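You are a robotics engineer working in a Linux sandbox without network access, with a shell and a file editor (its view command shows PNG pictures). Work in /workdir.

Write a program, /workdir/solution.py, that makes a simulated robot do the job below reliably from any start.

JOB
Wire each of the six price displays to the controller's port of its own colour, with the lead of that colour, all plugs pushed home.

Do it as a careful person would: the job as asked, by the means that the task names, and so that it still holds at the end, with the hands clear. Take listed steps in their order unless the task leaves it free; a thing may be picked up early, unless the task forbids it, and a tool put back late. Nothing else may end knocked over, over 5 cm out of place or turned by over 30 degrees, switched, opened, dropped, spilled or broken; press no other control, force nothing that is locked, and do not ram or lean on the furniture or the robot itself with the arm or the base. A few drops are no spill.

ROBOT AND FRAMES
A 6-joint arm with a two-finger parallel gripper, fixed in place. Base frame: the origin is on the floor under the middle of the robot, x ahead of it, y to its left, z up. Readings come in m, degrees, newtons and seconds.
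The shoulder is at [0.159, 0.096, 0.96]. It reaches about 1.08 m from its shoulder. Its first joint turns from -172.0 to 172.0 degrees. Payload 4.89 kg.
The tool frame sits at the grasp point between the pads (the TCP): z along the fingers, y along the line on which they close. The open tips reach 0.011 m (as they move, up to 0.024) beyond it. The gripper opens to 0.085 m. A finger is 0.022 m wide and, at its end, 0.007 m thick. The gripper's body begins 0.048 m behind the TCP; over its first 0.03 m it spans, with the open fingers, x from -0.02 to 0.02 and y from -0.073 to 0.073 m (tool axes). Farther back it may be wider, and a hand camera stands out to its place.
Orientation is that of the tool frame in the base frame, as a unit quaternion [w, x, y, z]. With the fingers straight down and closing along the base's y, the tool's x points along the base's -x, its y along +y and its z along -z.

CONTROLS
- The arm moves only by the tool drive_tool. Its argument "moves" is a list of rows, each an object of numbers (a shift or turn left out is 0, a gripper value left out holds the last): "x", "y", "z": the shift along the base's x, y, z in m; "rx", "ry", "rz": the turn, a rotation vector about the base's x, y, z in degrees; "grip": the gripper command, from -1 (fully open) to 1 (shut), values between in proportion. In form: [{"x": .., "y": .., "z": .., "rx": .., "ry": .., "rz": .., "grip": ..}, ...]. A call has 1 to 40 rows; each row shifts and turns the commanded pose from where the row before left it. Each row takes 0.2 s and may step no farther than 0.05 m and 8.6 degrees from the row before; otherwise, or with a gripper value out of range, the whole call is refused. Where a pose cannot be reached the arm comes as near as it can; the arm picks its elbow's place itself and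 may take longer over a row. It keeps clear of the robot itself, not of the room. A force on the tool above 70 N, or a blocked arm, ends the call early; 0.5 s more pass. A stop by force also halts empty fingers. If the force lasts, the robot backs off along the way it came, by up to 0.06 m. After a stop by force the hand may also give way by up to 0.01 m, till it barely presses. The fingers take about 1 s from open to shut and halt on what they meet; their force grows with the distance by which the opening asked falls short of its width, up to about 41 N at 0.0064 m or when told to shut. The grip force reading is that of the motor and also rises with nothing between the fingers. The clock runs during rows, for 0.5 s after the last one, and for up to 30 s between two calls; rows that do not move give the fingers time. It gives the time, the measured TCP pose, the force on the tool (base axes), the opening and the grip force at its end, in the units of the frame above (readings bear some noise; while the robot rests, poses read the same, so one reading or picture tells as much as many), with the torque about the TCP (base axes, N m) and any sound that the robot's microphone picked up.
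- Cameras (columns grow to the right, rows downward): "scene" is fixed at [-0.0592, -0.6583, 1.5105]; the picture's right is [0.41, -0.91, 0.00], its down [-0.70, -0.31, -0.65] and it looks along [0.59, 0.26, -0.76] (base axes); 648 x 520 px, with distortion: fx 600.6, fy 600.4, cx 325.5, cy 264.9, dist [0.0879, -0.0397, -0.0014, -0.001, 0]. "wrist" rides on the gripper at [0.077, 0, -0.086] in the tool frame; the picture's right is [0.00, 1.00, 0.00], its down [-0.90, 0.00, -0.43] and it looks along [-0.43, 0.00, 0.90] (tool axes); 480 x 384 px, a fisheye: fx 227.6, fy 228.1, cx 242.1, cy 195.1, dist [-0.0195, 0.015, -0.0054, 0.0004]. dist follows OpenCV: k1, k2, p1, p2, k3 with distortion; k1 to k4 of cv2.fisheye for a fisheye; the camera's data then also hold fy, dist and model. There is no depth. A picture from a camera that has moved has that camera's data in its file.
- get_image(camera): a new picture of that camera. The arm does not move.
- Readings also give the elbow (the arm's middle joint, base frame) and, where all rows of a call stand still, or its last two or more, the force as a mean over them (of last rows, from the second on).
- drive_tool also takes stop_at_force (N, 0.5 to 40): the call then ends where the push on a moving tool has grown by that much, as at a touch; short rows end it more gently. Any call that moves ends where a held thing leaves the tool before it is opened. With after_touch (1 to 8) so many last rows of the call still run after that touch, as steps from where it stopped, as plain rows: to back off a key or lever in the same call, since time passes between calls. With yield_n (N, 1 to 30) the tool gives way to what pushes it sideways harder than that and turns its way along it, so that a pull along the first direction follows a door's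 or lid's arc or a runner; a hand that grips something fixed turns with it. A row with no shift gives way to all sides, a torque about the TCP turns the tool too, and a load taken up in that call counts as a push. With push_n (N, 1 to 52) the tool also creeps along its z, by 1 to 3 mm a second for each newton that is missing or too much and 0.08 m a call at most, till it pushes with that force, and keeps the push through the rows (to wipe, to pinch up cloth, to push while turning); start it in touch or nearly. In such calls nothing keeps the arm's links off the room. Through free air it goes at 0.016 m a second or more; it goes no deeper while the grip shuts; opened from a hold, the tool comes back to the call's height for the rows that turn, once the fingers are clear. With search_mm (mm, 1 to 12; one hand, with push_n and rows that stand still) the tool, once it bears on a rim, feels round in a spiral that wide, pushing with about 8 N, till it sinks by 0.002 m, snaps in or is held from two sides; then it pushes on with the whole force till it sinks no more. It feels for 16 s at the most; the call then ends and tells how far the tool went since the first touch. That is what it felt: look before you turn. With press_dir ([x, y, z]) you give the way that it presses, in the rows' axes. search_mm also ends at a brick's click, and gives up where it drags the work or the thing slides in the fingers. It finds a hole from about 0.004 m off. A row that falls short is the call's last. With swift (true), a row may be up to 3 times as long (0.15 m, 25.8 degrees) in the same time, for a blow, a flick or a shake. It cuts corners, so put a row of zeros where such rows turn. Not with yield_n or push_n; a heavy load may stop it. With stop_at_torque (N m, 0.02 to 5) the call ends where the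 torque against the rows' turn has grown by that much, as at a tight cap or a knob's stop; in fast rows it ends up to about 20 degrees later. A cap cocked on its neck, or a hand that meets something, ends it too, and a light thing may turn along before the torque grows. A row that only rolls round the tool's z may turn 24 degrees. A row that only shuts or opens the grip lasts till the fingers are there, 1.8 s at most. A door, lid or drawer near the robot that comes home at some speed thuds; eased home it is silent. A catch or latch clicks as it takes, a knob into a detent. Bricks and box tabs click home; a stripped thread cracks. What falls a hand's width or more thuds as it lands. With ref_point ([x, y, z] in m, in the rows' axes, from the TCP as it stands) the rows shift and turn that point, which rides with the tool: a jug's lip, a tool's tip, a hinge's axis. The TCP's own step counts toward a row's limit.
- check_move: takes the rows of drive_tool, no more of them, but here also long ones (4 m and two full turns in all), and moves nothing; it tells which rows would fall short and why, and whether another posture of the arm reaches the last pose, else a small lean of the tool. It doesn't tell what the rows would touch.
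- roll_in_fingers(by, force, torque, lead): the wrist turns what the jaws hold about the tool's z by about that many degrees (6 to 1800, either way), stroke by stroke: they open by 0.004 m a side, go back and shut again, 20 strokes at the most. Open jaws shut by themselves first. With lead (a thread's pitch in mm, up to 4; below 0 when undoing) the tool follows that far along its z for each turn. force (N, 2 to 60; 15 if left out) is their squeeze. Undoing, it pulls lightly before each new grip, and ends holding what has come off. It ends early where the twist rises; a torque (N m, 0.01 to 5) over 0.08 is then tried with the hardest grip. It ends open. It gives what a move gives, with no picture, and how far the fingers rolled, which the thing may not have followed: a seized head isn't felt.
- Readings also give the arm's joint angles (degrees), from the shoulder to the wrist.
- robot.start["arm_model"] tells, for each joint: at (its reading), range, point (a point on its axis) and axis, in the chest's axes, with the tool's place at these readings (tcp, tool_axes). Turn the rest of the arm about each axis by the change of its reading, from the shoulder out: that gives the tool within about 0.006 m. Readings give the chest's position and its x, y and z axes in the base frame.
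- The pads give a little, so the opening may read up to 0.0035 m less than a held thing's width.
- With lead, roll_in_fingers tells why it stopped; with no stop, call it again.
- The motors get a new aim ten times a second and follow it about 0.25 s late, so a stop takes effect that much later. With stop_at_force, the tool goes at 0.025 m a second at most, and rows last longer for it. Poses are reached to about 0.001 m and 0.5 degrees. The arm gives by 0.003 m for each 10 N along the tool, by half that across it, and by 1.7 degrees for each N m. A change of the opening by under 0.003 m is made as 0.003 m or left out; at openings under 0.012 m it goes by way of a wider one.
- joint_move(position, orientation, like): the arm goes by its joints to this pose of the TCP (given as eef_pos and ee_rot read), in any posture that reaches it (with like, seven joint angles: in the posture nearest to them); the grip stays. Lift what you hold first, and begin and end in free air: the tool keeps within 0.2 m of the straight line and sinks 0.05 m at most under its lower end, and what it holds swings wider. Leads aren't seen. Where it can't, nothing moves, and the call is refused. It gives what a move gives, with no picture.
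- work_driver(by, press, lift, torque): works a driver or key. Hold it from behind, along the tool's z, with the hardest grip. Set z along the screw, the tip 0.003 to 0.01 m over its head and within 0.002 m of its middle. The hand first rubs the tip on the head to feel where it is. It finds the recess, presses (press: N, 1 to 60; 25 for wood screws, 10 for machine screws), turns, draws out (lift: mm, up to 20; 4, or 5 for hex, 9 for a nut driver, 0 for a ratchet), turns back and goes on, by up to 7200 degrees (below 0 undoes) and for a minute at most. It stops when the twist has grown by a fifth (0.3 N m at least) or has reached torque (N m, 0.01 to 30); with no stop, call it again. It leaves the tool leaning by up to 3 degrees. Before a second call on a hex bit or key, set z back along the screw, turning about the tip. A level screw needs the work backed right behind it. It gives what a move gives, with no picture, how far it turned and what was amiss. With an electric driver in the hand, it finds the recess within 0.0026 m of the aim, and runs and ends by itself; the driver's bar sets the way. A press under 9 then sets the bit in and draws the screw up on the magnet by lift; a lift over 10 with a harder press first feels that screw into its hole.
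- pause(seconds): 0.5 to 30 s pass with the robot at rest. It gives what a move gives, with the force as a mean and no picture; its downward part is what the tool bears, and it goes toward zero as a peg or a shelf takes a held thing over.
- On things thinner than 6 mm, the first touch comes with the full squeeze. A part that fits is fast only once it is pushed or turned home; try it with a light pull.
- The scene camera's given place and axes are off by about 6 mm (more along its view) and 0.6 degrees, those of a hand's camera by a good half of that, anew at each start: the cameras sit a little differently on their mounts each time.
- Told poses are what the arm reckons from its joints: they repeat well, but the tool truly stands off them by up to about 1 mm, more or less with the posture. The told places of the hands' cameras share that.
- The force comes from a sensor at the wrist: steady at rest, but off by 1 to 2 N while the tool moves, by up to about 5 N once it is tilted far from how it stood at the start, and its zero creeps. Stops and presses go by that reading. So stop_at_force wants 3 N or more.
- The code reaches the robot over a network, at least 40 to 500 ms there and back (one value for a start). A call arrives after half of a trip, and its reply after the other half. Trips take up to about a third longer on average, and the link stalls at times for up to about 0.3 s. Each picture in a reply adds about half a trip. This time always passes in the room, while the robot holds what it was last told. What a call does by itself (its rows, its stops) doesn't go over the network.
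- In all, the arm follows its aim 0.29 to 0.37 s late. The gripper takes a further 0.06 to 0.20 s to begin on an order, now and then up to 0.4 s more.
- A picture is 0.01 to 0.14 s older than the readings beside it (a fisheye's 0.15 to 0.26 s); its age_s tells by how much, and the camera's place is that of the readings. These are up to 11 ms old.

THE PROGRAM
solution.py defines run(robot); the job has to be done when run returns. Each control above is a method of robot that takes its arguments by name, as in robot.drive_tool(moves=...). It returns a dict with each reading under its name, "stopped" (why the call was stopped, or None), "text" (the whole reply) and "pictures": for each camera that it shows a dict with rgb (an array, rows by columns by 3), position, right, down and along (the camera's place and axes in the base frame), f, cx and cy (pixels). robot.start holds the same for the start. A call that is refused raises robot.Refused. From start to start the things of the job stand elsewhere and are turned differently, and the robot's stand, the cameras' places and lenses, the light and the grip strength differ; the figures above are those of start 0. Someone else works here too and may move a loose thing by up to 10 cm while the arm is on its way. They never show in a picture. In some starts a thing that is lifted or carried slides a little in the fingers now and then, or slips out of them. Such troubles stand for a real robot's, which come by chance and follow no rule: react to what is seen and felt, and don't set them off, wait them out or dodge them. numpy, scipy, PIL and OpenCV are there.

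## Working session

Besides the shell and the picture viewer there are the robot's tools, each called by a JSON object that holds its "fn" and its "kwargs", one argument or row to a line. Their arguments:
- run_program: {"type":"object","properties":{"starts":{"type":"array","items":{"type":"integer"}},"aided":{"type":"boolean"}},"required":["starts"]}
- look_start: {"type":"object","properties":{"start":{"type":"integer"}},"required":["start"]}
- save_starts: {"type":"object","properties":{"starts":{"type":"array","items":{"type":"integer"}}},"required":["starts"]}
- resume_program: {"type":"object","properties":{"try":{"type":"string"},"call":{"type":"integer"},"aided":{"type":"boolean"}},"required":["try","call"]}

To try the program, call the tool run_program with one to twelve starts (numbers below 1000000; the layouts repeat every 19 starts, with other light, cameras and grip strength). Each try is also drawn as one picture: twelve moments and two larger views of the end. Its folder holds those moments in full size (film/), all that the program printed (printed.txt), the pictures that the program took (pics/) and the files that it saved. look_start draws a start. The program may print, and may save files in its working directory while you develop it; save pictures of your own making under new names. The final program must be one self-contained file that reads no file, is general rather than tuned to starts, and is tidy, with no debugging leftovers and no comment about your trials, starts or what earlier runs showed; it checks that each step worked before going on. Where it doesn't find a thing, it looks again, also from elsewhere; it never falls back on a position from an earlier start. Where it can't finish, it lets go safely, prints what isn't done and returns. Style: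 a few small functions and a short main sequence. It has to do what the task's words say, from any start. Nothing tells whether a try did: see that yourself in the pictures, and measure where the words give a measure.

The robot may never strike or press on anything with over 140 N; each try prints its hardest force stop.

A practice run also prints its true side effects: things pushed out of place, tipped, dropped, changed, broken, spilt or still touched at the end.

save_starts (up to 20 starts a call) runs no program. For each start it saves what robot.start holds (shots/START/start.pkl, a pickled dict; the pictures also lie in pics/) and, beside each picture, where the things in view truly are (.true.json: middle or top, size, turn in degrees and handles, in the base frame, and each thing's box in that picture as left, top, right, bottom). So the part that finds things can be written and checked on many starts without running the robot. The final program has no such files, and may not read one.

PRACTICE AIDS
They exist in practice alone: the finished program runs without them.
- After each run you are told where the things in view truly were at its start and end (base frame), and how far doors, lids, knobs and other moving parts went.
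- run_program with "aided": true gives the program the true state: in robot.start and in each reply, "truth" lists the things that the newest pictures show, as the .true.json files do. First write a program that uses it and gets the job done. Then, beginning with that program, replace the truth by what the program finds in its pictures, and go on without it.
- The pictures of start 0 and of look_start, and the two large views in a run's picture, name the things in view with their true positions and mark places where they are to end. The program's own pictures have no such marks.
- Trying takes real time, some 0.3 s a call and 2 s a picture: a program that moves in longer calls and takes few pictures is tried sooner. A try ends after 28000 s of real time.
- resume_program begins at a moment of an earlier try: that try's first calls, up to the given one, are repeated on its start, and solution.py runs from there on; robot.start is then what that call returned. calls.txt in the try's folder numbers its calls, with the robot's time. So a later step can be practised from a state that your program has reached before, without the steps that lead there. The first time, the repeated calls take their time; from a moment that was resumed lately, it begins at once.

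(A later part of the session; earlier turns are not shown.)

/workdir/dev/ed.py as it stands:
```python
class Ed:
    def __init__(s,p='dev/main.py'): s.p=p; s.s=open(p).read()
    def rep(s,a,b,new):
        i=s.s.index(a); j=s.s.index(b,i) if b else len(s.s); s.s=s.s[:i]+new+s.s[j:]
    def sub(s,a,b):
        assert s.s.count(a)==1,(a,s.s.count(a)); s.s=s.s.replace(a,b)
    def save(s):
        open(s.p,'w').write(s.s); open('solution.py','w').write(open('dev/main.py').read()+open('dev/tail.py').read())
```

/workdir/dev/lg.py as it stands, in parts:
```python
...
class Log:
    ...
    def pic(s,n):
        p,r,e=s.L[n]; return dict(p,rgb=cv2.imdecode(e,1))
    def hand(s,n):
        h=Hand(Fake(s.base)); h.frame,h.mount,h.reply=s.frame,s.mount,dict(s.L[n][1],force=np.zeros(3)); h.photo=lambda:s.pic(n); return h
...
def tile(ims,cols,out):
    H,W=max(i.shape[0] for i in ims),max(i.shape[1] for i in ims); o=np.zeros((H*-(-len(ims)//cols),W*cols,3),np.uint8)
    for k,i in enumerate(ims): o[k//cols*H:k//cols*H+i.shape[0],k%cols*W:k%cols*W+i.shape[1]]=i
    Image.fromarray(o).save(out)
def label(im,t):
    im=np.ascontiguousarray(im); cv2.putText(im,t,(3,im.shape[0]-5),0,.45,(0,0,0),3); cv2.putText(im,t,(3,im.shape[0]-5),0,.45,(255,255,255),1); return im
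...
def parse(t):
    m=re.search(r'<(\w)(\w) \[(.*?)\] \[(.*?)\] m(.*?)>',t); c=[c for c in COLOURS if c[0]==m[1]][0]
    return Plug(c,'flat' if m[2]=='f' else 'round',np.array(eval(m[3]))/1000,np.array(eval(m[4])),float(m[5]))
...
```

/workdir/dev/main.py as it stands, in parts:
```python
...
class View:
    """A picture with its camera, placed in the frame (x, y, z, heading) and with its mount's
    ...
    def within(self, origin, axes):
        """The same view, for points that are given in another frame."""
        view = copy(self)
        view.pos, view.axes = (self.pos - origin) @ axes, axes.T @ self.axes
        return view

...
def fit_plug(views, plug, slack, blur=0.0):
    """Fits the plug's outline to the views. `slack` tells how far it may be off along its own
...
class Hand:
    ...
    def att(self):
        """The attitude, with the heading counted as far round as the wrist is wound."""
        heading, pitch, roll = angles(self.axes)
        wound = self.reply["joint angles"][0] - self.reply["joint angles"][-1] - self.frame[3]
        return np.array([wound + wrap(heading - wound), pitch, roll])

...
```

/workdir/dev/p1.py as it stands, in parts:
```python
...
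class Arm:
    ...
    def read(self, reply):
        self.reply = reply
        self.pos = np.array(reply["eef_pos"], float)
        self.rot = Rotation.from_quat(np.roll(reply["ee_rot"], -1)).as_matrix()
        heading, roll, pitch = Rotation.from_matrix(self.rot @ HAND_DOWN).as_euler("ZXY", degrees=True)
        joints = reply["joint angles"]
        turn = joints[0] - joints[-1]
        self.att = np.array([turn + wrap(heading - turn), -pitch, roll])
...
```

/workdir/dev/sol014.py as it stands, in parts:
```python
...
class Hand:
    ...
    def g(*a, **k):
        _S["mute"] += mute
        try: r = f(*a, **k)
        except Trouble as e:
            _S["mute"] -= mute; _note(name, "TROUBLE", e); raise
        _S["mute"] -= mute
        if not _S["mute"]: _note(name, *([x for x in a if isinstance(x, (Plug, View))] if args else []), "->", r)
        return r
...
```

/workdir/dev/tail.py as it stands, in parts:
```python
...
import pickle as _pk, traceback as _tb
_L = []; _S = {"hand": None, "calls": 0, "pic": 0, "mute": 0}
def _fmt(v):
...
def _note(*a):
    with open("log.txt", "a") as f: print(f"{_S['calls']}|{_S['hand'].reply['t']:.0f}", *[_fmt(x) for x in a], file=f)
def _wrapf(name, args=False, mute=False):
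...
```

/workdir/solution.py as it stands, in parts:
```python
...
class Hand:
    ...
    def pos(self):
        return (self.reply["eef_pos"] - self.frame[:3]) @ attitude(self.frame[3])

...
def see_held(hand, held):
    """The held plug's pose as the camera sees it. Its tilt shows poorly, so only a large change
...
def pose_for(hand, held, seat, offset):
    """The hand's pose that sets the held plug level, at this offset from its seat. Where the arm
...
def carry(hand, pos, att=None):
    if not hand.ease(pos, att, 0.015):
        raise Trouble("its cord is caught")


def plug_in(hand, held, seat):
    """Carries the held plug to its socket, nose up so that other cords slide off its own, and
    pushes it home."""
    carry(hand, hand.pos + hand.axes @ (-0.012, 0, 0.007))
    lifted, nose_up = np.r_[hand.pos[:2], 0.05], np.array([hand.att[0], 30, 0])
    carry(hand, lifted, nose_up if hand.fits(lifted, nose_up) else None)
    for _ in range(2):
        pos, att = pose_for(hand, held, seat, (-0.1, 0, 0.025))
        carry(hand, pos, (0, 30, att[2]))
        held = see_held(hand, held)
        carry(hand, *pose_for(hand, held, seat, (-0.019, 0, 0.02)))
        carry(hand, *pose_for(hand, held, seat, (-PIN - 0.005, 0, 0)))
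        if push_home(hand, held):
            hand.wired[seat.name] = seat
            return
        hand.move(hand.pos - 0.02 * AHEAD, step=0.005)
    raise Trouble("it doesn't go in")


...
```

```bash
cd /workdir && python3 - <<'E'
import sys; sys.path.insert(0,'dev')
from ed import Ed
t=open('dev/tail.py').read()
if '_print' not in t:
    t=t.replace('_L = [];','import builtins as _b\n_print = _b.print\ndef print(*a):\n    if "plug:" not in a: _print(*a)\n_L = [];')
    t=t.replace('as f: print(','as f: _print(')
    open('dev/tail.py','w').write(t)
e=Ed()
e.rep('def plug_in(hand, held, seat):','        held = see_held(hand, held)','''def plug_in(hand, held, seat):
    """Carries the held plug to its socket and pushes it home."""
    carry(hand, hand.pos + hand.axes @ (-0.012, 0, 0.007))
    carry(hand, np.r_[hand.pos[:2], 0.05])
    for _ in range(2):
        carry(hand, *pose_for(hand, held, seat, (-0.1, 0, 0.025)))
''')
e.save()
E
grep -n "def plug_in" -A16 solution.py | head -20; python3 -c "import ast;ast.parse(open('/workdir/solution.py').read())"; grep -n "_print" solution.py
```

```text
979:def plug_in(hand, held, seat):
980-    """Carries the held plug to its socket and pushes it home."""
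981-    carry(hand, hand.pos + hand.axes @ (-0.012, 0, 0.007))
982-    carry(hand, np.r_[hand.pos[:2], 0.05])
983-    for _ in range(2):
984-        carry(hand, *pose_for(hand, held, seat, (-0.1, 0, 0.025)))
985-        held = see_held(hand, held)
986-        carry(hand, *pose_for(hand, held, seat, (-0.019, 0, 0.02)))
987-        carry(hand, *pose_for(hand, held, seat, (-PIN - 0.005, 0, 0)))
988-        if push_home(hand, held):
989-            hand.wired[seat.name] = seat
990-            return
991-        hand.move(hand.pos - 0.02 * AHEAD, step=0.005)
992-    raise Trouble("it doesn't go in")
993-
994-
995-def put_down(hand, table, plug):
1124:_print = _b.print
1126:    if "plug:" not in a: _print(*a)
1138:    with open("log.txt", "a") as f: _print(f"{_S['calls']}|{_S['hand'].reply['t']:.0f}", *[_fmt(x) for x in a], file=f)
```

{"fn": "run_program", "kwargs": {
  "starts": [1,7,8,10,11,12]
}}

```text
start 1: the program ran to its end; ended at 1048 s after 689 calls; force stops 0; side effects: none; picture: runs/017_start1/film.png
truly, at the start (base frame, m): red lead middle [0.639, -0.415, 0.743]; red flat plug middle [0.682, -0.529, 0.745], turned -169.0 degrees; red round plug middle [0.638, -0.537, 0.746], turned -169.0 degrees; orange lead middle [0.619, -0.301, 0.74]; orange flat plug middle [0.631, -0.421, 0.745], turned 176.0 degrees; orange round plug middle [0.587, -0.418, 0.746], turned 175.0 degrees; yellow lead middle [0.401, -0.379, 0.742]; yellow flat plug middle [0.468, -0.479, 0.745], turned -156.0 degrees; yellow round plug middle [0.428, -0.497, 0.746], turned -156.0 degrees; green lead middle [0.2, -0.354, 0.742]; green flat plug middle [0.232, -0.471, 0.745], turned -175.0 degrees; green round plug middle [0.189, -0.475, 0.746], turned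 -175.0 degrees; blue lead middle [0.5, -0.43, 0.742]; blue flat plug middle [0.539, -0.544, 0.745], turned -172.0 degrees; blue round plug middle [0.495, -0.551, 0.746], turned -172.0 degrees; purple lead middle [0.322, -0.43, 0.742]
truly, at the end (base frame, m): red lead middle [0.643, -0.516, 0.759]; red flat plug middle [0.516, -0.607, 0.776], turned 180.0 degrees; red round plug middle [0.763, -0.607, 0.776], turned 1.0 degrees; orange lead middle [0.584, -0.516, 0.76]; orange flat plug middle [0.482, -0.606, 0.776], turned 180.0 degrees; orange round plug middle [0.689, -0.607, 0.776], turned -180.0 degrees; yellow lead middle [0.6, -0.498, 0.759]; yellow flat plug middle [0.55, -0.607, 0.776], turned 180.0 degrees; yellow round plug middle [0.615, -0.607, 0.776], turned 180.0 degrees; green lead middle [0.368, -0.49, 0.758]; green flat plug middle [0.414, -0.607, 0.776], turned -180.0 degrees; green round plug middle [0.315, -0.607, 0.776], turned 180.0 degrees; blue lead middle [0.314, -0.493, 0.757]; blue flat plug middle [0.38, -0.607, 0.776], turned -180.0 degrees; blue round plug middle [0.241, -0.607, 0.776], turned 180.0 degrees; purple lead middle [0.309, -0.515, 0.758]

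start 7: the program ran to its end; ended at 1425 s after 839 calls; force stops 0; side effects: none; picture: runs/017_start7/film.png
truly, at the start (base frame, m): red lead middle [0.59, -0.45, 0.742]; red flat plug middle [0.668, -0.543, 0.745], turned -150.0 degrees; red round plug middle [0.63, -0.565, 0.746], turned -150.0 degrees; orange lead middle [0.77, -0.505, 0.742]; orange flat plug middle [0.789, -0.625, 0.745], turned 179.0 degrees; orange round plug middle [0.745, -0.624, 0.746], turned 179.0 degrees; yellow lead middle [0.457, -0.48, 0.743]; yellow flat plug middle [0.409, -0.591, 0.745], turned 145.0 degrees; yellow round plug middle [0.372, -0.566, 0.746], turned 148.0 degrees; green lead middle [0.192, -0.401, 0.742]; green flat plug middle [0.247, -0.509, 0.746], turned -164.0 degrees; green round plug middle [0.205, -0.522, 0.746], turned -163.0 degrees; blue lead middle [0.459, -0.446, 0.744]; blue flat plug middle [0.509, -0.555, 0.745], turned -171.0 degrees; blue round plug middle [0.463, -0.569, 0.746], turned -167.0 degrees; purple lead middle [0.295, -0.48, 0.742]
truly, at the end (base frame, m): red lead middle [0.639, -0.576, 0.757]; red flat plug middle [0.516, -0.657, 0.776], turned 180.0 degrees; red round plug middle [0.763, -0.657, 0.776], turned -180.0 degrees; orange lead middle [0.584, -0.574, 0.762]; orange flat plug middle [0.482, -0.657, 0.776], turned 180.0 degrees; orange round plug middle [0.689, -0.657, 0.776], turned -180.0 degrees; yellow lead middle [0.586, -0.539, 0.762]; yellow flat plug middle [0.55, -0.657, 0.776], turned 0.0 degrees; yellow round plug middle [0.615, -0.657, 0.776], turned 0.0 degrees; green lead middle [0.371, -0.54, 0.766]; green flat plug middle [0.414, -0.657, 0.776], turned 180.0 degrees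; green round plug middle [0.315, -0.657, 0.776], turned -180.0 degrees; blue lead middle [0.308, -0.555, 0.764]; blue flat plug middle [0.38, -0.656, 0.776], turned 180.0 degrees; blue round plug middle [0.241, -0.656, 0.775], turned 180.0 degrees; purple lead middle [0.304, -0.564, 0.775]

start 8: the program ran to its end; ended at 1191 s after 786 calls; force stops 0; side effects: none; picture: runs/017_start8/film.png
truly, at the start (base frame, m): red lead middle [0.69, -0.341, 0.743]; red flat plug middle [0.652, -0.452, 0.745], turned 156.0 degrees; red round plug middle [0.614, -0.44, 0.746], turned 150.0 degrees; orange lead middle [0.733, -0.343, 0.743]; orange flat plug middle [0.746, -0.463, 0.745], turned 176.0 degrees; orange round plug middle [0.702, -0.461, 0.746], turned 174.0 degrees; yellow lead middle [0.416, -0.315, 0.744]; yellow flat plug middle [0.475, -0.419, 0.746], turned -165.0 degrees; yellow round plug middle [0.421, -0.442, 0.746], turned -169.0 degrees; green lead middle [0.136, -0.389, 0.742]; green flat plug middle [0.156, -0.508, 0.745], turned 179.0 degrees; green round plug middle [0.112, -0.508, 0.746], turned 179.0 degrees; blue lead middle [0.481, -0.389, 0.742]; blue flat plug middle [0.502, -0.523, 0.745], turned -176.0 degrees; blue round plug middle [0.442, -0.487, 0.746], turned -174.0 degrees; purple lead middle [0.375, -0.341, 0.744]
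truly, at the end (base frame, m): red lead middle [0.639, -0.477, 0.757]; red flat plug middle [0.516, -0.557, 0.776], turned 180.0 degrees; red round plug middle [0.763, -0.557, 0.776], turned -180.0 degrees; orange lead middle [0.584, -0.467, 0.763]; orange flat plug middle [0.482, -0.556, 0.776], turned 180.0 degrees; orange round plug middle [0.689, -0.557, 0.776], turned -180.0 degrees; yellow lead middle [0.591, -0.449, 0.757]; yellow flat plug middle [0.55, -0.556, 0.776], turned 180.0 degrees; yellow round plug middle [0.615, -0.557, 0.776], turned -180.0 degrees; green lead middle [0.345, -0.444, 0.767]; green flat plug middle [0.414, -0.556, 0.776], turned -180.0 degrees; green round plug middle [0.315, -0.557, 0.776], turned 180.0 degrees; blue lead middle [0.316, -0.443, 0.757]; blue flat plug middle [0.38, -0.557, 0.776], turned -180.0 degrees; blue round plug middle [0.241, -0.557, 0.776], turned 180.0 degrees; purple lead middle [0.311, -0.467, 0.753]

start 10: the program ran to its end; ended at 1507 s after 943 calls; force stops 0; side effects: none; picture: runs/017_start10/film.png
truly, at the start (base frame, m): red lead middle [0.288, 0.71, 0.744]; red flat plug middle [0.412, 0.705, 0.745], turned -99.0 degrees; red round plug middle [0.399, 0.666, 0.746], turned -102.0 degrees; orange lead middle [0.201, 0.733, 0.74]; orange flat plug middle [0.315, 0.769, 0.745], turned -82.0 degrees; orange round plug middle [0.319, 0.74, 0.746], turned -76.0 degrees; yellow lead middle [0.326, 0.44, 0.742]; yellow flat plug middle [0.433, 0.495, 0.745], turned -73.0 degrees; yellow round plug middle [0.446, 0.453, 0.746], turned -73.0 degrees; green lead middle [0.301, 0.213, 0.742]; green flat plug middle [0.412, 0.26, 0.745], turned -78.0 degrees; green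 round plug middle [0.422, 0.217, 0.746], turned -78.0 degrees; blue lead middle [0.357, 0.655, 0.742]; blue flat plug middle [0.468, 0.606, 0.745], turned -125.0 degrees; blue round plug middle [0.442, 0.57, 0.746], turned -123.0 degrees; purple lead middle [0.313, 0.305, 0.742]
truly, at the end (base frame, m): red lead middle [0.437, 0.687, 0.76]; red flat plug middle [0.506, 0.566, 0.776], turned -90.0 degrees; red round plug middle [0.506, 0.813, 0.776], turned -90.0 degrees; orange lead middle [0.411, 0.607, 0.769]; orange flat plug middle [0.506, 0.532, 0.777], turned -90.0 degrees; orange round plug middle [0.506, 0.738, 0.776], turned -88.0 degrees; yellow lead middle [0.395, 0.64, 0.76]; yellow flat plug middle [0.506, 0.6, 0.776], turned -90.0 degrees; yellow round plug middle [0.506, 0.665, 0.776], turned -90.0 degrees; green lead middle [0.391, 0.414, 0.754]; green flat plug middle [0.506, 0.464, 0.776], turned -90.0 degrees; green round plug middle [0.507, 0.365, 0.776], turned -90.0 degrees; blue lead middle [0.396, 0.381, 0.761]; blue flat plug middle [0.506, 0.43, 0.776], turned -90.0 degrees; blue round plug middle [0.507, 0.291, 0.776], turned -90.0 degrees; purple lead middle [0.414, 0.356, 0.759]

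start 11: the program ran to its end; ended at 1673 s after 895 calls; force stops 0; side effects: none; picture: runs/017_start11/film.png
truly, at the start (base frame, m): red lead middle [0.339, -0.389, 0.742]; red flat plug middle [0.393, -0.498, 0.745], turned -164.0 degrees; red round plug middle [0.35, -0.51, 0.746], turned -164.0 degrees; orange lead middle [0.474, -0.357, 0.742]; orange flat plug middle [0.558, -0.445, 0.745], turned -146.0 degrees; orange round plug middle [0.521, -0.469, 0.746], turned -146.0 degrees; yellow lead middle [0.17, -0.65, 0.742]; yellow flat plug middle [0.288, -0.672, 0.745], turned -110.0 degrees; yellow round plug middle [0.273, -0.714, 0.746], turned -112.0 degrees; green lead middle [0.034, -0.728, 0.742]; green flat plug middle [0.125, -0.808, 0.745], turned -142.0 degrees; green round plug middle [0.091, -0.835, 0.746], turned -142.0 degrees; blue lead middle [0.245, -0.555, 0.742]; blue flat plug middle [0.36, -0.594, 0.745], turned -120.0 degrees; blue round plug middle [0.338, -0.633, 0.746], turned -120.0 degrees; purple lead middle [0.116, -0.663, 0.744]
truly, at the end (base frame, m): red lead middle [0.427, -0.515, 0.757]; red flat plug middle [0.405, -0.665, 0.776], turned -135.0 degrees; red round plug middle [0.579, -0.491, 0.776], turned -132.0 degrees; orange lead middle [0.386, -0.547, 0.767]; orange flat plug middle [0.381, -0.689, 0.776], turned -135.0 degrees; orange round plug middle [0.527, -0.543, 0.776], turned 48.0 degrees; yellow lead middle [0.382, -0.533, 0.756]; yellow flat plug middle [0.429, -0.641, 0.776], turned -135.0 degrees; yellow round plug middle [0.475, -0.595, 0.776], turned -135.0 degrees; green lead middle [0.218, -0.687, 0.759]; green flat plug middle [0.333, -0.737, 0.776], turned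 -135.0 degrees; green round plug middle [0.263, -0.807, 0.776], turned -135.0 degrees; blue lead middle [0.18, -0.73, 0.755]; blue flat plug middle [0.308, -0.761, 0.775], turned -135.0 degrees; blue round plug middle [0.21, -0.86, 0.776], turned -135.0 degrees; purple lead middle [0.199, -0.742, 0.757]

start 12: the program ran to its end; ended at 1682 s after 902 calls; force stops 0; side effects: none; picture: runs/017_start12/film.png
truly, at the start (base frame, m): red lead middle [0.57, -0.5, 0.742]; red flat plug middle [0.603, -0.617, 0.745], turned -175.0 degrees; red round plug middle [0.559, -0.621, 0.746], turned -175.0 degrees; orange lead middle [0.716, -0.461, 0.742]; orange flat plug middle [0.719, -0.582, 0.745], turned 171.0 degrees; orange round plug middle [0.675, -0.575, 0.746], turned 171.0 degrees; yellow lead middle [0.296, -0.443, 0.742]; yellow flat plug middle [0.356, -0.548, 0.745], turned -160.0 degrees; yellow round plug middle [0.315, -0.563, 0.746], turned -160.0 degrees; green lead middle [0.198, -0.4, 0.744]; green flat plug middle [0.178, -0.52, 0.746], turned 155.0 degrees; green round plug middle [0.136, -0.504, 0.746], turned 167.0 degrees; blue lead middle [0.399, -0.474, 0.742]; blue flat plug middle [0.477, -0.567, 0.745], turned -150.0 degrees; blue round plug middle [0.439, -0.589, 0.746], turned -150.0 degrees; purple lead middle [0.222, -0.426, 0.743]
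truly, at the end (base frame, m): red lead middle [0.585, -0.574, 0.76]; red flat plug middle [0.466, -0.657, 0.776], turned 180.0 degrees; red round plug middle [0.713, -0.657, 0.776], turned -180.0 degrees; orange lead middle [0.543, -0.577, 0.762]; orange flat plug middle [0.432, -0.656, 0.776], turned 180.0 degrees; orange round plug middle [0.639, -0.657, 0.776], turned -180.0 degrees; yellow lead middle [0.55, -0.548, 0.76]; yellow flat plug middle [0.5, -0.656, 0.776], turned 180.0 degrees; yellow round plug middle [0.565, -0.657, 0.776], turned 180.0 degrees; green lead middle [0.333, -0.564, 0.766]; green flat plug middle [0.364, -0.656, 0.777], turned -180.0 degrees; green round plug middle [0.265, -0.657, 0.776], turned 180.0 degrees; blue lead middle [0.313, -0.577, 0.765]; blue flat plug middle [0.33, -0.656, 0.776], turned 179.0 degrees; blue round plug middle [0.191, -0.657, 0.776], turned 179.0 degrees; purple lead middle [0.263, -0.564, 0.76]
```

```bash
cd /workdir; python3 dev/brief.py 017 | cut -c1-220
```

```text
== 017_start1  pf pr br bf rf rr of or
433 yf(-128,-23,18) m.28 TOW(-176,-39)>(-256,-39) g2.7 yf yr gf gr
681 inspect  n=12
end 689|1048
== 017_start10  rf rr yf yr gf gr of or pr
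490 pf(-40,-175,9) m.04 TOW(-89,-183)>(-158,-195) g2.9 pf
579 br(-89,66,-37) m1.00 TOW(-228,162)>(-267,194) stop g2.4
615 br(-123,81,-33) m.05 g11.5 h(2,-0.4,-6) S P P P P P P P !it has slipped br
735 bf(-42,109,43) m.04 TOW(-104,38)>(-162,-31) g1.9 C@752[-129.3,9.3,3.8]2.2 C@762[-138.0,5.4,71.2]4.4
779 inspect of-0.4/3.0 n=11 stop g16.1 P stop
809 inspect  n=11
817 bf(-82,71,52) m.06 TOW(-103,43)>(-129,13) g2.4 bf
905 inspect of-0.5/1.5 n=12 g16.1 P
935 inspect  n=12
end 943|1506
== 017_start11  pf pr br bf rf rr
338 yf(-93,-37,30) m.13 g16.8 !t hold it by its sides
365 yf(-94,-35,33) m.10 TOW(-134,-56)>(-190,-76) g2.8 yf
453 yr(-80,-76,-30) m.05 g11.6 stop C@471[-97.2,-39.5,48.8]2.8 !its cord is caught C@473[-98.2,-39.4,49.1]3.4
492 yr(-96,-43,-32) m.15 !by it doesn't lie free
511 yr(-95,-43,-32) m.15 TOW(-125,-24)>(-194,16) g2.8 yr gf
655 gr(-116,-286,-50) m.04 g11.6 !s badly in the fingers gr of
800 or(-68,249,42) m.05 g11.6 C@817[-92.3,233.2,48.3]2.1 !its cord is caught or
887 inspect  n=12
end 895|1672
== 017_start12  br bf or of rf
290 rr(-64,138,53) m.03 g11.6 h(2,0.7,-5) S+ C@335[-26.1,296.4,137.2]0.3 C@338[-27.0,295.1,148.3]lim3.5
353 inspect  n=6 yf
412 yr(-111,-89,-43) m.19 stop g10.9 stop stop C@422[-107.4,-90.9,0.3]11.0 !it stood on its edge
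440 yr(-102,-83,-46) m.21 g2.4 !t hold it by its sides stop
466 yr(-94,-80,-41) m.17 g10.9 !it stood on its edge
503 yr(-23,8,-4) m.04 TOW(-107,19)>(-206,37) g2.4 yr pf
640 pr(-120,-191,20) m.03 g11.2 !s badly in the fingers pr
723 gr(-175,-342,-65) m.03 stop !came down on something
747 gr(-175,-342,-65) m.03 TOW(-195,-291)>(-208,-253) g2.7 gr
831 gf(-154,-305,-94) m.03 g16 h(3,0.7,-5) S P P P+
894 inspect  n=12
end 902|1682
== 017_start7  br bf rf rr
234 yf(-93,-85,24) m.17 !by it doesn't lie free
254 yf(-93,-85,23) m.18 TOW(-180,-88)>(-280,-88) stop g2.1
296 or(-45,280,1) m.07 TOW(-114,281)>(-194,281) g2.8 or
380 of(-48,324,-5) m.05 g16.1 stop C@390[-60.0,326.1,-8.5]2.2 !its cord is caught stop C@394[-64.5,325.6,-9.1]2.2
415 inspect  n=5
423 of(-49,326,9) m.05 TOW(-90,321)>(-159,281) stop g2.8 of yr yf pf pr gf gr
831 inspect  n=12
end 839|1424
== 017_start8  pf pr rf rr yf
275 yr(-54,-35,5) m.11 TOW(-141,-22)>(-273,-70) stop g2.7 yr br bf of
536 or(-94,234,62) m.05 TOW(-162,59)>(-182,3) g2.7
573 or(-127,180,78) m.12 TOW(-141,77)>(-159,-22) stop g2.7 or gf gr
778 inspect  n=12
end 786|1191
```

View /workdir/runs/017_start7/film.png

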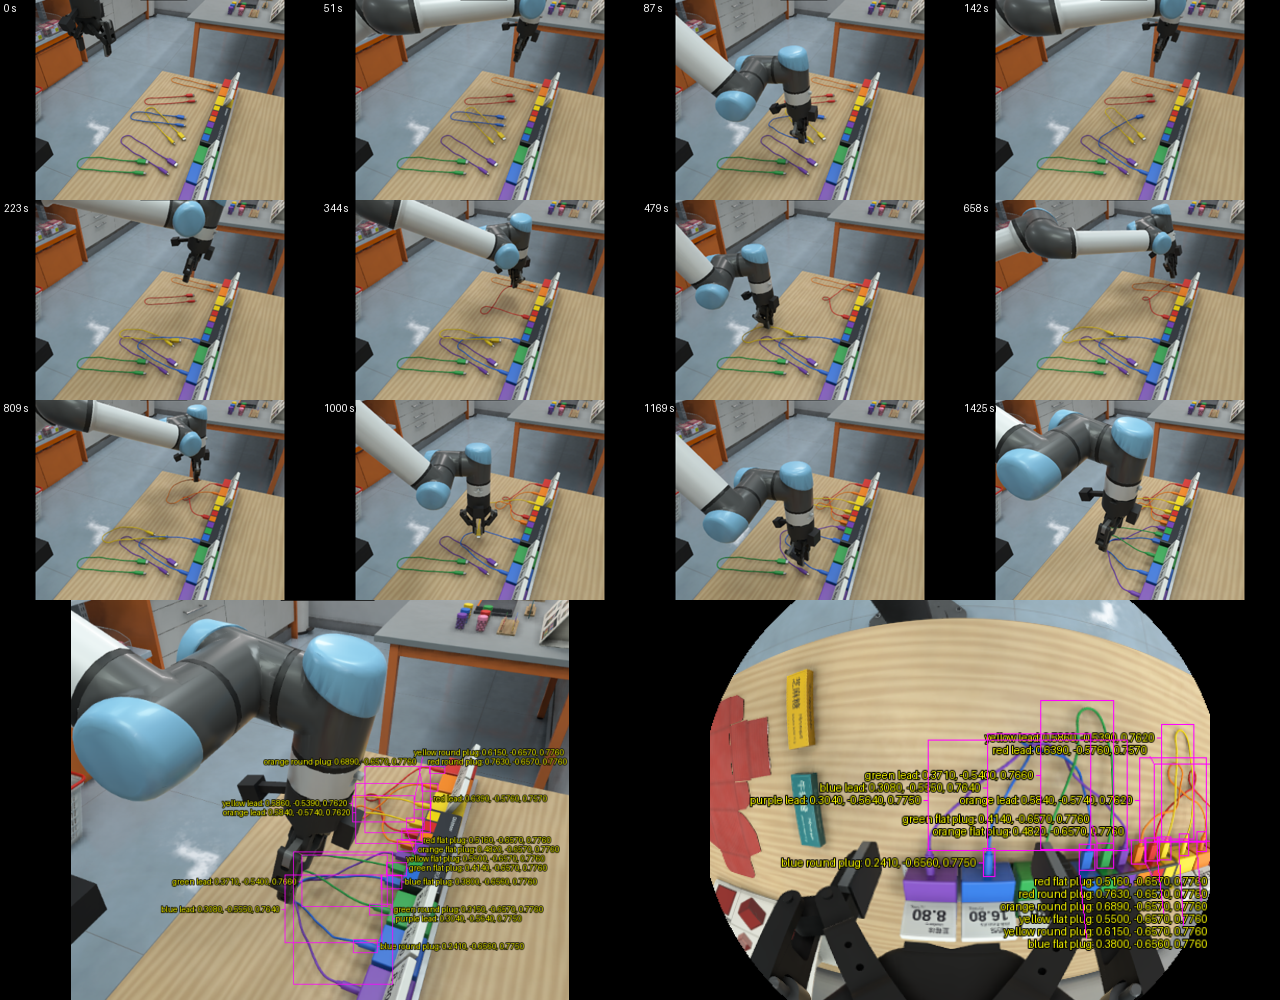

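```bash
cd /workdir && awk -F'|' '$1>=615 && $1<=690' runs/017_start10/log.txt | cut -c1-170 | grep -v crowding; echo; awk -F'|' '$1>=412 && $1<=503' runs/017_start12/log.txt | cut -c1-170; echo; awk -F'|' '$1>=655 && $1<=690' runs/017_start11/log.txt | cut -c1-170 | grep -v crowding;  awk -F'|' '$1>=640 && $1<=675' runs/017_start12/log.txt | cut -c1-170 | grep -v crowding
```

```text
615|1003 survey -> 
615|1003 next_plug -> <br [-122.8, 80.8, -30.0] [-32.9, 0.0, 0.0] m0.05>
618|1009 fit_plug -> <br [-122.7, 81.0, -30.3] [-33.5, -0.6, 0.0] m0.03>
621|1014    ease ok [-125.4, 82.6, 8.8] lim2.0 1.3 1.0
623|1018    drive  [-125.4, 82.4, -6.7] (-33.8 4.9 -0.1) F (-0.4 0.3 1.7) open 11.5  
623|1018 pick_up -> <br [0.9, 0.0, -23.7] [0.0, -5.5, 0.0] m0.03>
624|1019    ease ok [-135.7, 89.7, -1.1] lim2.0 1.2
628|1025    ease ok [-136.0, 89.4, 50.2] lim2.0 0.5 0.6 0.9 0.4
649|1058    ease ok [-116.9, -224.3, 49.2] lim2.0 0.7 0.7 0.7 1.2 1.7 0.9 0.4 0.4 0.7 0.7 0.9 0.3 0.1 0.5 0.4 0.2 0.3 0.4 0.1 0.5 0.6
650|1058 see_held -> <br [1.8, -0.4, -23.8] [0.0, -5.5, 0.0] m0.06>
656|1068    ease ok [-37.3, -223.6, 43.4] lim2.0 0.9 0.7 0.8 0.3 0.6 0.2
658|1071    ease ok [-31.7, -224.3, 23.4] lim2.0 0.3 0.8
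659|1080    drive search [-16.7, -227.7, 29.3] (0.3 5.8 0.1) F (0.6 0.9 0.3) open 0  : the held thing left the tool; th
660|1082    drive push [-10.4, -227.0, 30.1] (0.3 0.6 0.1) F (-21.4 -0.6 4.2) open 0  
661|1084    drive push [-9.7, -227.1, 30.8] (0.5 -2.9 0.4) F (-21.2 3.1 2) open 0  
662|1085    drive push [-10.5, -226.8, 30.1] (0.3 0.6 -0.2) F (-22.8 0.5 5.4) open 0  
663|1087    drive push [-11.9, -227.0, 29.4] (0.4 4.5 0.2) F (-22.2 -0.5 4.4) open 0  
664|1088    drive push [-13.7, -226.7, 28.3] (0.5 8.5 -0.2) F (-23.7 0.1 6.9) open 0  
665|1090    drive push [-15.1, -226.7, 27.3] (0.5 12.5 -0.2) F (-22.9 -0.1 9.5) open 0  
666|1092    drive push [-16.7, -226.9, 25.8] (0.4 16.7 0) F (-25.4 1.9 11) open 0  
666|1092 push_home -> False
674|1104    ease ok [-117.7, -224.1, 48.7] lim2.0 0.8 0.9 0.9 1.5 1.0 0.6 0.6
674|1104 see_held TROUBLE it has slipped
674|1104 plug_in TROUBLE it has slipped
674|1104 put_down -> None
677|1108    ease ok [-123.9, -223.0, 70.0] lim2.0 1.0
681|1117    ease ok [-124.1, -223.9, 160.4] lim2.0 0.6 0.6 0.6
689|1126 survey -> 
689|1126 next_plug -> <br [-35.2, -225.0, -30.0] [-11.5, 0.0, 0.0] m0.03>

412|766 survey -> 
412|766 next_plug -> <yr [-110.8, -89.4, -30.0] [-43.1, 0.0, 0.0] m0.19>
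412|766 crowding -> (1.06 31.5)
412|766 crowding -> (1.06 31.5)
415|773 crowding -> (0 0)
415|773 fit_plug -> <yr [-106.1, -93.2, -30.0] [-43.4, 0.0, 0.0] m0.16>
415|773 crowding -> (0 2.67)
418|779    ease ok [-108.6, -91.2, 5.1] lim2.0 0.4 0.3
419|781    drive  [-107.4, -90.8, -7.5] (-43.2 5 -0) F (1 0.4 0.7) open 19  : the force on the tool changed by
420|783    drive  [-107.3, -91.2, -5.9] (-43.2 5.1 0) F (-0.5 1 3.1) open 10.9  
421|784    drive  [-107.3, -90.7, 0.2] (-43.2 5 0.2) F (-1.4 0.5 10.4) open 2.4  : the force on the tool changed by
422|786    drive  [-107.4, -90.9, 0.3] (-43.1 5 0.2) F (0.2 0.2 0.2) open 2.4  : the force on the tool changed by
422|786    ease CAUGHT [-107.4, -90.9, 0.3] lim2.0 11.0 0.7
422|786 topple -> None
422|786 pick_up TROUBLE it stood on its edge
427|795    ease ok [-115.3, -86.3, 69.5] lim2.0 0.6 0.4 0.7
432|806    ease ok [-115.5, -86.3, 160.1] lim2.0 0.6 0.6 0.5 0.7
440|817 survey -> 
440|817 next_plug -> <yr [-102.2, -83.3, -30.0] [-46.2, 0.0, 0.0] m0.21>
440|817 crowding -> (1.07 37)
440|817 crowding -> (1.07 37)
443|824 crowding -> (0 26.7)
443|824 fit_plug -> <yr [-99.0, -86.3, -30.0] [-46.7, 2.2, 0.0] m0.18>
443|824 crowding -> (0.461 48.9)
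446|830    ease ok [-101.3, -84.2, 8.2] lim3.0 0.6 0.7
448|834    drive  [-100.1, -83.5, -0.8] (-47.1 5.2 0.1) F (-0.8 0.5 13.1) open 2.4  
448|834 pick_up TROUBLE the fingers don't hold it by its sides
450|838    drive  [-101.7, -83.7, -1.1] (-47.1 5.2 0.1) F (0.3 0.5 -0.1) open 18.4  : the force on the tool changed by
453|845    ease ok [-105.8, -78.9, 69.4] lim3.0 0.6 0.3 0.5
458|855    ease ok [-105.5, -78.1, 160.0] lim3.0 1.1 1.0 0.3 0.6
466|866 survey -> 
466|866 next_plug -> <yr [-94.3, -79.7, -30.0] [-41.2, 0.0, 0.0] m0.17>
466|866 crowding -> (1.09 46.5)
466|866 crowding -> (1.09 46.5)
469|874 crowding -> (0 49.8)
469|874 fit_plug -> <yr [-90.3, -82.9, -29.9] [-42.1, 2.2, 0.0] m0.15>
469|874 crowding -> (0.724 70.1)
472|880    ease ok [-92.2, -80.5, 8.8] lim3.0 0.4 0.7
474|888    drive  [-93.0, -80.8, -7.0] (-42.5 5 0) F (0.2 0.3 0.8) open 10.9  
477|892    ease ok [-92.9, -81.1, 13.0] lim3.0 0.7 0.5 1.0
481|899    ease ok [-103.9, -92.8, 6.4] lim3.0 0.5 0.8 1.1 1.5
486|907    ease ok [-92.5, -81.1, 33.8] lim3.0 0.9 0.6 0.5 0.5
486|907 topple -> None
486|907 pick_up TROUBLE it stood on its edge
490|914    ease ok [-99.3, -79.0, 69.4] lim3.0 1.0 0.7
495|924    ease ok [-98.7, -78.0, 160.3] lim3.0 0.4 0.5 0.5 0.3
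503|936 survey -> 
503|936 next_plug -> <yr [-23.4, 8.3, -30.0] [-3.5, 0.0, 0.0] m0.04>
503|936 crowding -> (0 0)
503|936 plan_tow -> ([-107.3, 19.2, -10.6] [-9.5, 5.0, 0.0] [-205.8, 36.6, -10.6])

655|1230 survey -> 
655|1230 next_plug -> <gr [-116.1, -286.1, -30.0] [-49.5, 0.0, 0.0] m0.04>
658|1238 fit_plug -> <gr [-115.6, -285.8, -30.0] [-49.6, 0.0, 0.0] m0.05>
661|1244    ease ok [-118.0, -283.1, 3.8] lim2.0 0.7 0.9
663|1247    drive  [-117.2, -284.0, -9.6] (-49.6 5.1 -0) F (0.8 -1.1 0.6) open 11.6  
663|1247 pick_up -> <gr [0.5, 0.0, -20.5] [0.0, -5.1, 0.0] m0.05>
664|1249    ease ok [-125.4, -274.3, -4.2] lim2.0 0.5
668|1256    ease ok [-126.0, -274.8, 49.6] lim2.0 0.8 1.0 0.9 0.6
677|1272    ease ok [-116.3, -149.6, 45.3] lim2.0 0.7 0.6 0.7 0.6 1.0 0.6 0.6 0.3 0.3
678|1272 see_held TROUBLE it sits badly in the fingers
678|1272 plug_in TROUBLE it sits badly in the fingers
679|1275    ease ok [-129.7, -150.2, 44.7] lim2.0 0.2
680|1278 put_down -> None
686|1289    ease ok [-139.9, -149.5, 69.7] lim2.0 0.5 0.6 0.6 1.0
640|1186 survey -> 
640|1186 next_plug -> <pr [-119.8, -191.0, -30.0] [19.7, 0.0, 0.0] m0.03>
643|1193 fit_plug -> <pr [-120.0, -190.8, -30.0] [19.3, 0.0, 0.0] m0.03>
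646|1199    ease ok [-123.1, -191.4, 4.4] lim2.0 0.7 0.4
648|1203    drive  [-122.7, -192.3, -10.1] (19.2 4.6 -0.4) F (0.5 0.5 -0.8) open 11.2  
648|1203 pick_up -> <pr [1.4, 0.0, -20.1] [0.0, -4.6, 0.0] m0.03>
649|1204    ease ok [-134.7, -196.8, -4.5] lim2.0 0.6
653|1212    ease ok [-135.1, -197.5, 50.6] lim2.0 0.6 0.8 0.5 1.1
660|1224    ease ok [-116.9, -298.1, 44.5] lim2.0 0.5 0.9 0.4 0.4 0.3 0.1 0.4
661|1224 see_held TROUBLE it sits badly in the fingers
661|1224 plug_in TROUBLE it sits badly in the fingers
662|1227    ease ok [-129.3, -298.2, 45.1] lim2.0 0.5
663|1230 put_down -> None
669|1241    ease ok [-139.3, -298.8, 70.0] lim2.0 0.4 0.3 1.2 0.6
674|1252    ease ok [-139.4, -299.1, 160.4] lim2.0 0.5 0.4 0.6 0.6
```

```bash
cd /workdir && cat > dev/t7.py <<'E'
import sys; sys.path.insert(0,'dev')
from lg import *
ims=[]
for a in sys.argv[1:]:
    d,ns=a.split(':'); g=Log(d)
    for n in ns.split(','):
        n=int(n); im=g.pic(n)['rgb']; ims.append(label(cv2.resize(im[130:330,140:340],None,fx=2,fy=2,interpolation=cv2.INTER_CUBIC),f'{d} {n}'))
tile(ims,3,'v/a.png')
E
python3 dev/t7.py 017_12:415,443,469,661 017_11:678 017_10:650
```

```text
(no output)
```

View /workdir/v/a.png

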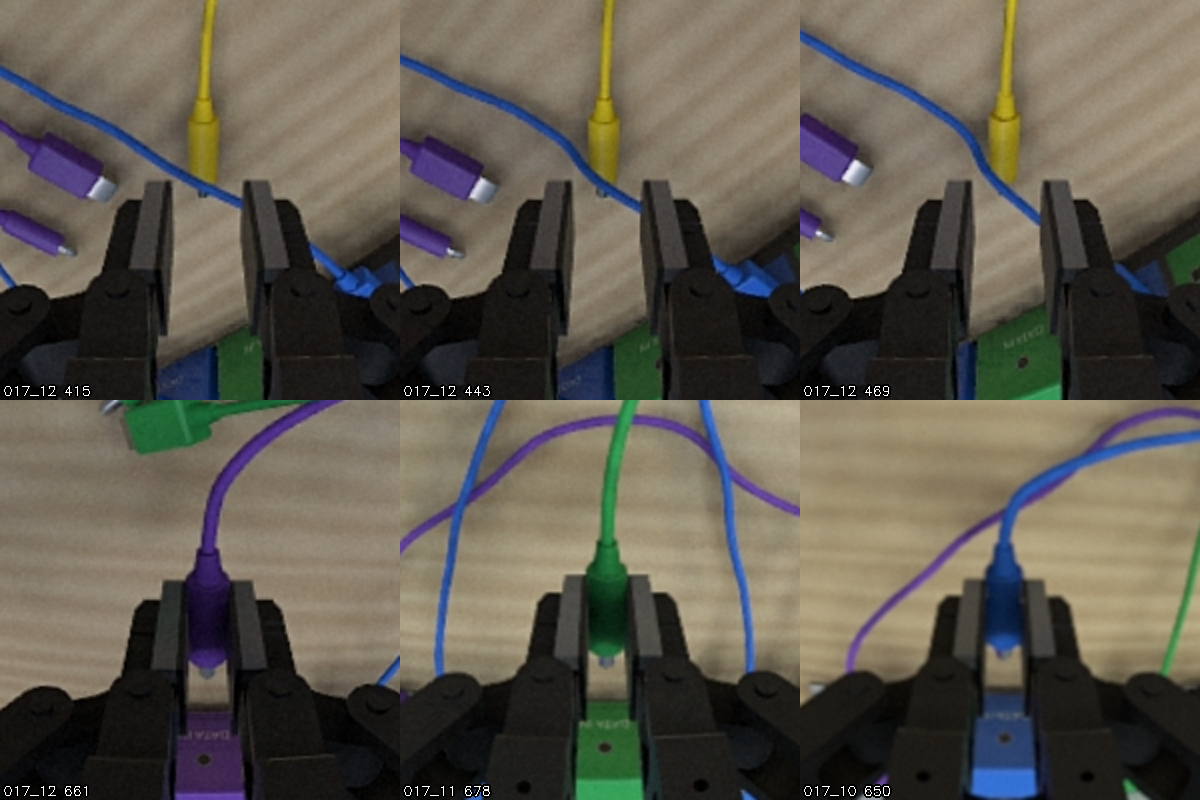

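```bash
cd /workdir && cat > dev/t8.py <<'E'
import sys; sys.path.insert(0,'dev')
from lg import *
import glob
for d in sorted(glob.glob('runs/01[47]_*')):
    g=Log(d); held=None
    for l in g.lines:
        if 'pick_up ->' in l: held=parse(l)
        if 'see_held' in l:
            n=int(l.split('|')[0])
            if n not in g.L: continue
            h=g.hand(n); view=View(g.pic(n),g.frame,g.mount).within(h.pos,h.axes)
            a=fit_plug([view],held,(0.004,0.002,0,0,0,0)); b=fit_plug([view],a,(0.004,0.002,0,0,8,0))
            if 'TROUBLE' in l or abs(b.att[1]-held.att[1])>5 or abs(a.pos[0]-held.pos[0])>.002 or a.misfit>.15: print(d[5:],n,held.name,'T' if 'TROUBLE' in l else ' ',held.pos*1000,a.pos*1000,f'{a.misfit:.2f}',b.pos*1000,b.att,f'{b.misfit:.2f}',h.opening)
E
python3 dev/t8.py
```

```text
014_start0 181 ('purple', 'flat')   [  1.6  -0.  -20.5] [  1.016  -0.666 -20.448] 0.08 [  1.683  -0.781 -20.507] [  0.    -11.245   0.   ] 0.06 0.0158
014_start0 282 ('red', 'flat')   [  1.2   0.  -22.7] [  1.328  -0.729 -22.714] 0.07 [  1.766  -0.793 -22.761] [  0.    -12.743   0.   ] 0.05 0.0158
014_start0 333 ('orange', 'flat')   [  0.9  -0.  -20.1] [  0.466  -0.984 -20.061] 0.06 [  0.848  -1.027 -20.095] [  0.    -10.959   0.   ] 0.04 0.0158
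014_start0 506 ('red', 'flat')   [  1.5   0.  -24. ] [  1.272  -0.713 -23.974] 0.05 [  1.364  -0.751 -23.985] [  0.    -12.667   0.   ] 0.03 0.0158
014_start0 1204 ('blue', 'round')   [  1.    0.  -24.3] [  3.034  -0.156 -24.521] 0.08 [  3.462  -0.165 -24.567] [ 0.    -6.988  0.   ] 0.07 0.0112
014_start2 221 ('red', 'flat')   [  1.3   0.  -20. ] [  1.727   0.559 -20.036] 0.08 [  1.884   0.586 -20.049] [  0.    -10.594   0.   ] 0.06 0.0159
014_start2 406 ('red', 'round')   [  0.7   0.  -23. ] [  1.417  -0.081 -23.065] 0.07 [  1.305  -0.02  -23.055] [  0.    -11.688   0.   ] 0.04 0.0115
014_start2 955 ('green', 'flat')   [  0.8   0.  -20.3] [  1.53    0.32  -20.361] 0.08 [  1.61    0.35  -20.368] [  0.    -10.079   0.   ] 0.06 0.0159
014_start3 54 ('purple', 'flat')   [  0.9   0.  -19.8] [  1.015   0.514 -19.81 ] 0.08 [  1.447   0.469 -19.85 ] [  0.    -10.761   0.   ] 0.06 0.0161
014_start3 312 ('blue', 'flat')   [  2.   -0.  -20.1] [  2.877   0.723 -20.177] 0.10 [  3.027   0.69  -20.19 ] [  0.    -10.907   0.   ] 0.08 0.0161
014_start3 589 ('orange', 'flat')   [  0.9   0.  -19.8] [  1.747   0.59  -19.874] 0.09 [  2.058   0.567 -19.901] [  0.    -10.333   0.   ] 0.07 0.0161
014_start3 781 ('red', 'flat')   [  1.   -0.  -23.5] [  2.184   0.736 -23.608] 0.09 [  2.182   0.675 -23.608] [  0.    -12.755   0.   ] 0.06 0.0161
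014_start3 875 ('red', 'round')   [  1.1  -0.  -20.8] [  1.84   0.47 -20.86] 0.10 [  2.021   0.379 -20.874] [ 0.    -9.631  0.   ] 0.08 0.0115
014_start3 1135 ('yellow', 'flat')   [  1.1   0.  -19.6] [  0.979   0.799 -19.59 ] 0.08 [  1.321   0.771 -19.619] [  0.    -11.358   0.   ] 0.06 0.0161
014_start3 1263 ('yellow', 'round')   [  1.7  -0.  -20. ] [  2.493   0.552 -20.072] 0.12 [  2.898   0.491 -20.109] [  0.    -11.986   0.   ] 0.10 0.0113
014_start3 1305 ('yellow', 'round')   [  1.7   0.  -19.9] [  2.389   1.143 -19.959] 0.14 [  2.754   1.078 -19.99 ] [  0.    -12.078   0.   ] 0.11 0.0113
014_start3 1359 ('green', 'round')   [  1.4   0.  -19.9] [  2.875   0.489 -20.026] 0.17 [  3.12    0.431 -20.047] [ 0.    -9.215  0.   ] 0.16 0.0115
014_start3 1499 ('green', 'flat')   [  0.7  -0.  -23.6] [  1.814   0.863 -23.719] 0.09 [  1.881   0.811 -23.726] [  0.    -13.418   0.   ] 0.06 0.0161
014_start9 53 ('yellow', 'flat')   [  1.   -0.  -20.5] [  0.783  -0.506 -20.481] 0.08 [  1.164  -0.508 -20.514] [  0.    -10.336   0.   ] 0.06 0.016
014_start9 204 ('green', 'flat')   [  1.2   0.  -19.9] [  1.339  -0.416 -19.913] 0.09 [  1.521  -0.413 -19.93 ] [  0.    -12.002   0.   ] 0.06 0.016
014_start9 251 ('green', 'flat')   [  1.3  -0.  -20.4] [  2.551  -0.57  -20.505] 0.09 [  2.802  -0.566 -20.526] [  0.    -11.425   0.   ] 0.06 0.016
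014_start9 592 ('orange', 'flat')   [  0.7   0.  -19.7] [  1.286  -0.73  -19.751] 0.09 [  1.598  -0.722 -19.779] [  0.    -10.304   0.   ] 0.07 0.016
014_start9 744 ('purple', 'flat')   [  0.8  -0.  -19.5] [  1.115  -0.635 -19.528] 0.11 [  1.184  -0.644 -19.534] [  0.    -12.259   0.   ] 0.08 0.016
014_start9 953 ('purple', 'round')   [  1.   -0.  -20.9] [  1.897  -0.562 -20.978] 0.11 [  1.99   -0.56  -20.987] [  0.    -10.174   0.   ] 0.09 0.0115
014_start9 1058 ('blue', 'round')   [  1.2  -0.  -23.4] [  2.216  -0.901 -23.489] 0.11 [  2.361  -0.874 -23.502] [  0.    -12.672   0.   ] 0.08 0.0115
014_start9 1153 ('blue', 'flat')   [  1.1  -0.  -23.3] [  1.517  -0.986 -23.336] 0.09 [  1.666  -1.02  -23.349] [  0.    -10.587   0.   ] 0.08 0.016
014_start9 1246 ('red', 'flat')   [  1.7  -0.  -19.8] [  2.199  -0.48  -19.84 ] 0.07 [  2.655  -0.494 -19.877] [  0.    -10.192   0.   ] 0.05 0.016
014_start9 1386 ('red', 'round')   [  1.   -0.  -19.9] [  2.15   -0.662 -19.997] 0.23 [  2.209  -0.666 -20.002] [ 0.    -9.569  0.   ] 0.22 0.0115
017_start1 51 ('purple', 'flat')   [  1.    0.  -20.6] [  1.812   0.031 -20.673] 0.09 [  1.835   0.053 -20.675] [  0.    -11.194   0.   ] 0.07 0.016
017_start1 257 ('red', 'flat')   [  1.5  -0.  -20.5] [  2.268   0.198 -20.569] 0.07 [  2.525   0.223 -20.592] [  0.   -11.65   0.  ] 0.04 0.016
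017_start1 359 ('orange', 'flat')   [  1.7   0.  -20.4] [  1.466   0.226 -20.38 ] 0.06 [  1.595   0.248 -20.391] [  0.    -10.024   0.   ] 0.05 0.016
017_start1 407 ('orange', 'round')   [  1.2   0.  -20.8] [  3.393  -0.223 -20.992] 0.07 [  3.655  -0.23  -21.015] [ 0.    -2.351  0.   ] 0.05 0.0112
017_start1 604 ('green', 'flat')   [  1.3   0.  -20.2] [  1.671  -0.196 -20.232] 0.07 [  2.137  -0.184 -20.272] [  0.    -10.836   0.   ] 0.05 0.016
017_start10 262 ('green', 'flat')   [  0.3   0.  -19.8] [  1.292  -0.62  -19.882] 0.09 [  1.546  -0.613 -19.902] [  0.    -10.793   0.   ] 0.07 0.0161
017_start10 553 ('purple', 'flat')   [  1.1   0.  -20.3] [  2.026  -0.657 -20.379] 0.10 [  1.973  -0.666 -20.375] [  0.   -11.13   0.  ] 0.07 0.0161
017_start10 874 ('blue', 'flat')   [  0.9   0.  -20. ] [  2.259  -0.415 -20.114] 0.15 [  3.352  -0.521 -20.206] [  0.    -14.446   0.   ] 0.11 0.0161
017_start11 52 ('purple', 'flat')   [  1.2   0.  -19.8] [  2.2    -0.374 -19.891] 0.11 [  2.377  -0.402 -19.907] [  0.    -11.733   0.   ] 0.09 0.016
017_start11 209 ('blue', 'flat')   [  1.2   0.  -19.9] [  2.079  -0.278 -19.975] 0.10 [  2.231  -0.299 -19.988] [  0.    -10.161   0.   ] 0.09 0.016
017_start11 259 ('red', 'flat')   [  1.4   0.  -20.2] [  2.133   0.046 -20.265] 0.09 [  2.407   0.019 -20.29 ] [  0.    -11.262   0.   ] 0.07 0.016
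017_start11 313 ('red', 'round')   [  1.5   0.  -20.2] [  2.856  -0.241 -20.321] 0.27 [  3.027  -0.259 -20.336] [ 0.    -8.285  0.   ] 0.26 0.0116
017_start11 427 ('yellow', 'flat')   [  1.2  -0.  -20.4] [  1.632  -0.139 -20.436] 0.06 [  2.029  -0.165 -20.47 ] [ 0.    -9.993  0.   ] 0.05 0.016
017_start11 630 ('green', 'flat')   [  1.2  -0.  -21.2] [  1.181  -0.171 -21.198] 0.08 [  1.126  -0.208 -21.193] [  0.    -11.549   0.   ] 0.06 0.016
017_start11 678 ('green', 'round') T [  0.5   0.  -20.5] [  1.153  -0.165 -20.558] 0.46 [  1.323  -0.191 -20.573] [ 0.    -8.153  0.   ] 0.46 0.0112
017_start11 715 ('green', 'round')   [  1.1  -0.  -19.9] [  2.3    -0.026 -20.005] 0.30 [  2.496  -0.075 -20.022] [ 0.   -8.56  0.  ] 0.30 0.0112
017_start11 775 ('orange', 'flat')   [  1.1   0.  -20.5] [  0.701  -0.049 -20.464] 0.08 [  0.971  -0.071 -20.488] [  0.    -11.222   0.   ] 0.06 0.016
017_start12 213 ('orange', 'flat')   [  1.6   0.  -20.2] [  2.164   0.682 -20.251] 0.10 [  2.526   0.697 -20.284] [  0.  -10.3   0. ] 0.08 0.016
017_start12 263 ('red', 'flat')   [  0.8  -0.  -19.9] [  0.784   0.689 -19.899] 0.08 [  1.152   0.728 -19.931] [  0.    -11.675   0.   ] 0.06 0.016
017_start12 316 ('red', 'round')   [  0.7  -0.  -20.5] [  1.671   0.721 -20.583] 0.20 [  1.768   0.703 -20.592] [ 0.    -8.175  0.   ] 0.20 0.0116
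017_start12 615 ('purple', 'flat')   [  0.9  -0.  -19.8] [  1.325   0.643 -19.84 ] 0.11 [  1.438   0.627 -19.851] [  0.    -10.774   0.   ] 0.09 0.016
017_start12 661 ('purple', 'round') T [  1.4   0.  -20.1] [  2.107   0.608 -20.157] 0.36 [  2.198   0.617 -20.164] [ 0.    -8.222  0.   ] 0.36 0.0112
017_start12 698 ('purple', 'round')   [  1.3  -0.  -20.4] [  2.557   0.679 -20.51 ] 0.25 [  2.659   0.686 -20.519] [ 0.    -8.179  0.   ] 0.25 0.0112
017_start12 806 ('green', 'round')   [  1.    0.  -20.7] [  2.714   0.706 -20.85 ] 0.20 [  2.943   0.732 -20.87 ] [ 0. -8.  0.] 0.19 0.0112
017_start12 862 ('green', 'flat')   [  1.4   0.  -20.1] [  2.628   0.737 -20.212] 0.12 [  3.342   0.787 -20.277] [  0.    -12.085   0.   ] 0.09 0.016
017_start7 107 ('blue', 'flat')   [  1.1   0.  -20.5] [  1.786   0.287 -20.56 ] 0.09 [  2.122   0.285 -20.589] [  0.    -10.354   0.   ] 0.07 0.0161
017_start7 156 ('red', 'flat')   [  1.9  -0.  -20.3] [  2.978   0.315 -20.398] 0.10 [  3.139   0.361 -20.413] [  0.    -11.043   0.   ] 0.08 0.0161
017_start7 496 ('orange', 'flat')   [  1.6  -0.  -20.7] [  2.072   0.009 -20.742] 0.11 [  2.419   0.043 -20.773] [  0.   -10.34   0.  ] 0.10 0.0161
017_start7 657 ('purple', 'flat')   [  1.8   0.  -20.4] [  2.318   0.458 -20.448] 0.10 [  2.382   0.511 -20.454] [  0.    -11.611   0.   ] 0.08 0.0161
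017_start7 755 ('green', 'flat')   [  1.    0.  -20.5] [  1.564   0.294 -20.551] 0.09 [  1.701   0.338 -20.564] [  0.    -11.285   0.   ] 0.07 0.0161
017_start8 150 ('red', 'flat')   [  1.4  -0.  -20.8] [  2.328   0.02  -20.88 ] 0.09 [  2.153   0.008 -20.865] [  0.    -11.071   0.   ] 0.06 0.016
017_start8 697 ('green', 'flat')   [  2.   -0.  -20.9] [  1.698  -0.179 -20.873] 0.09 [  1.756  -0.206 -20.878] [  0.    -10.166   0.   ] 0.07 0.016
```

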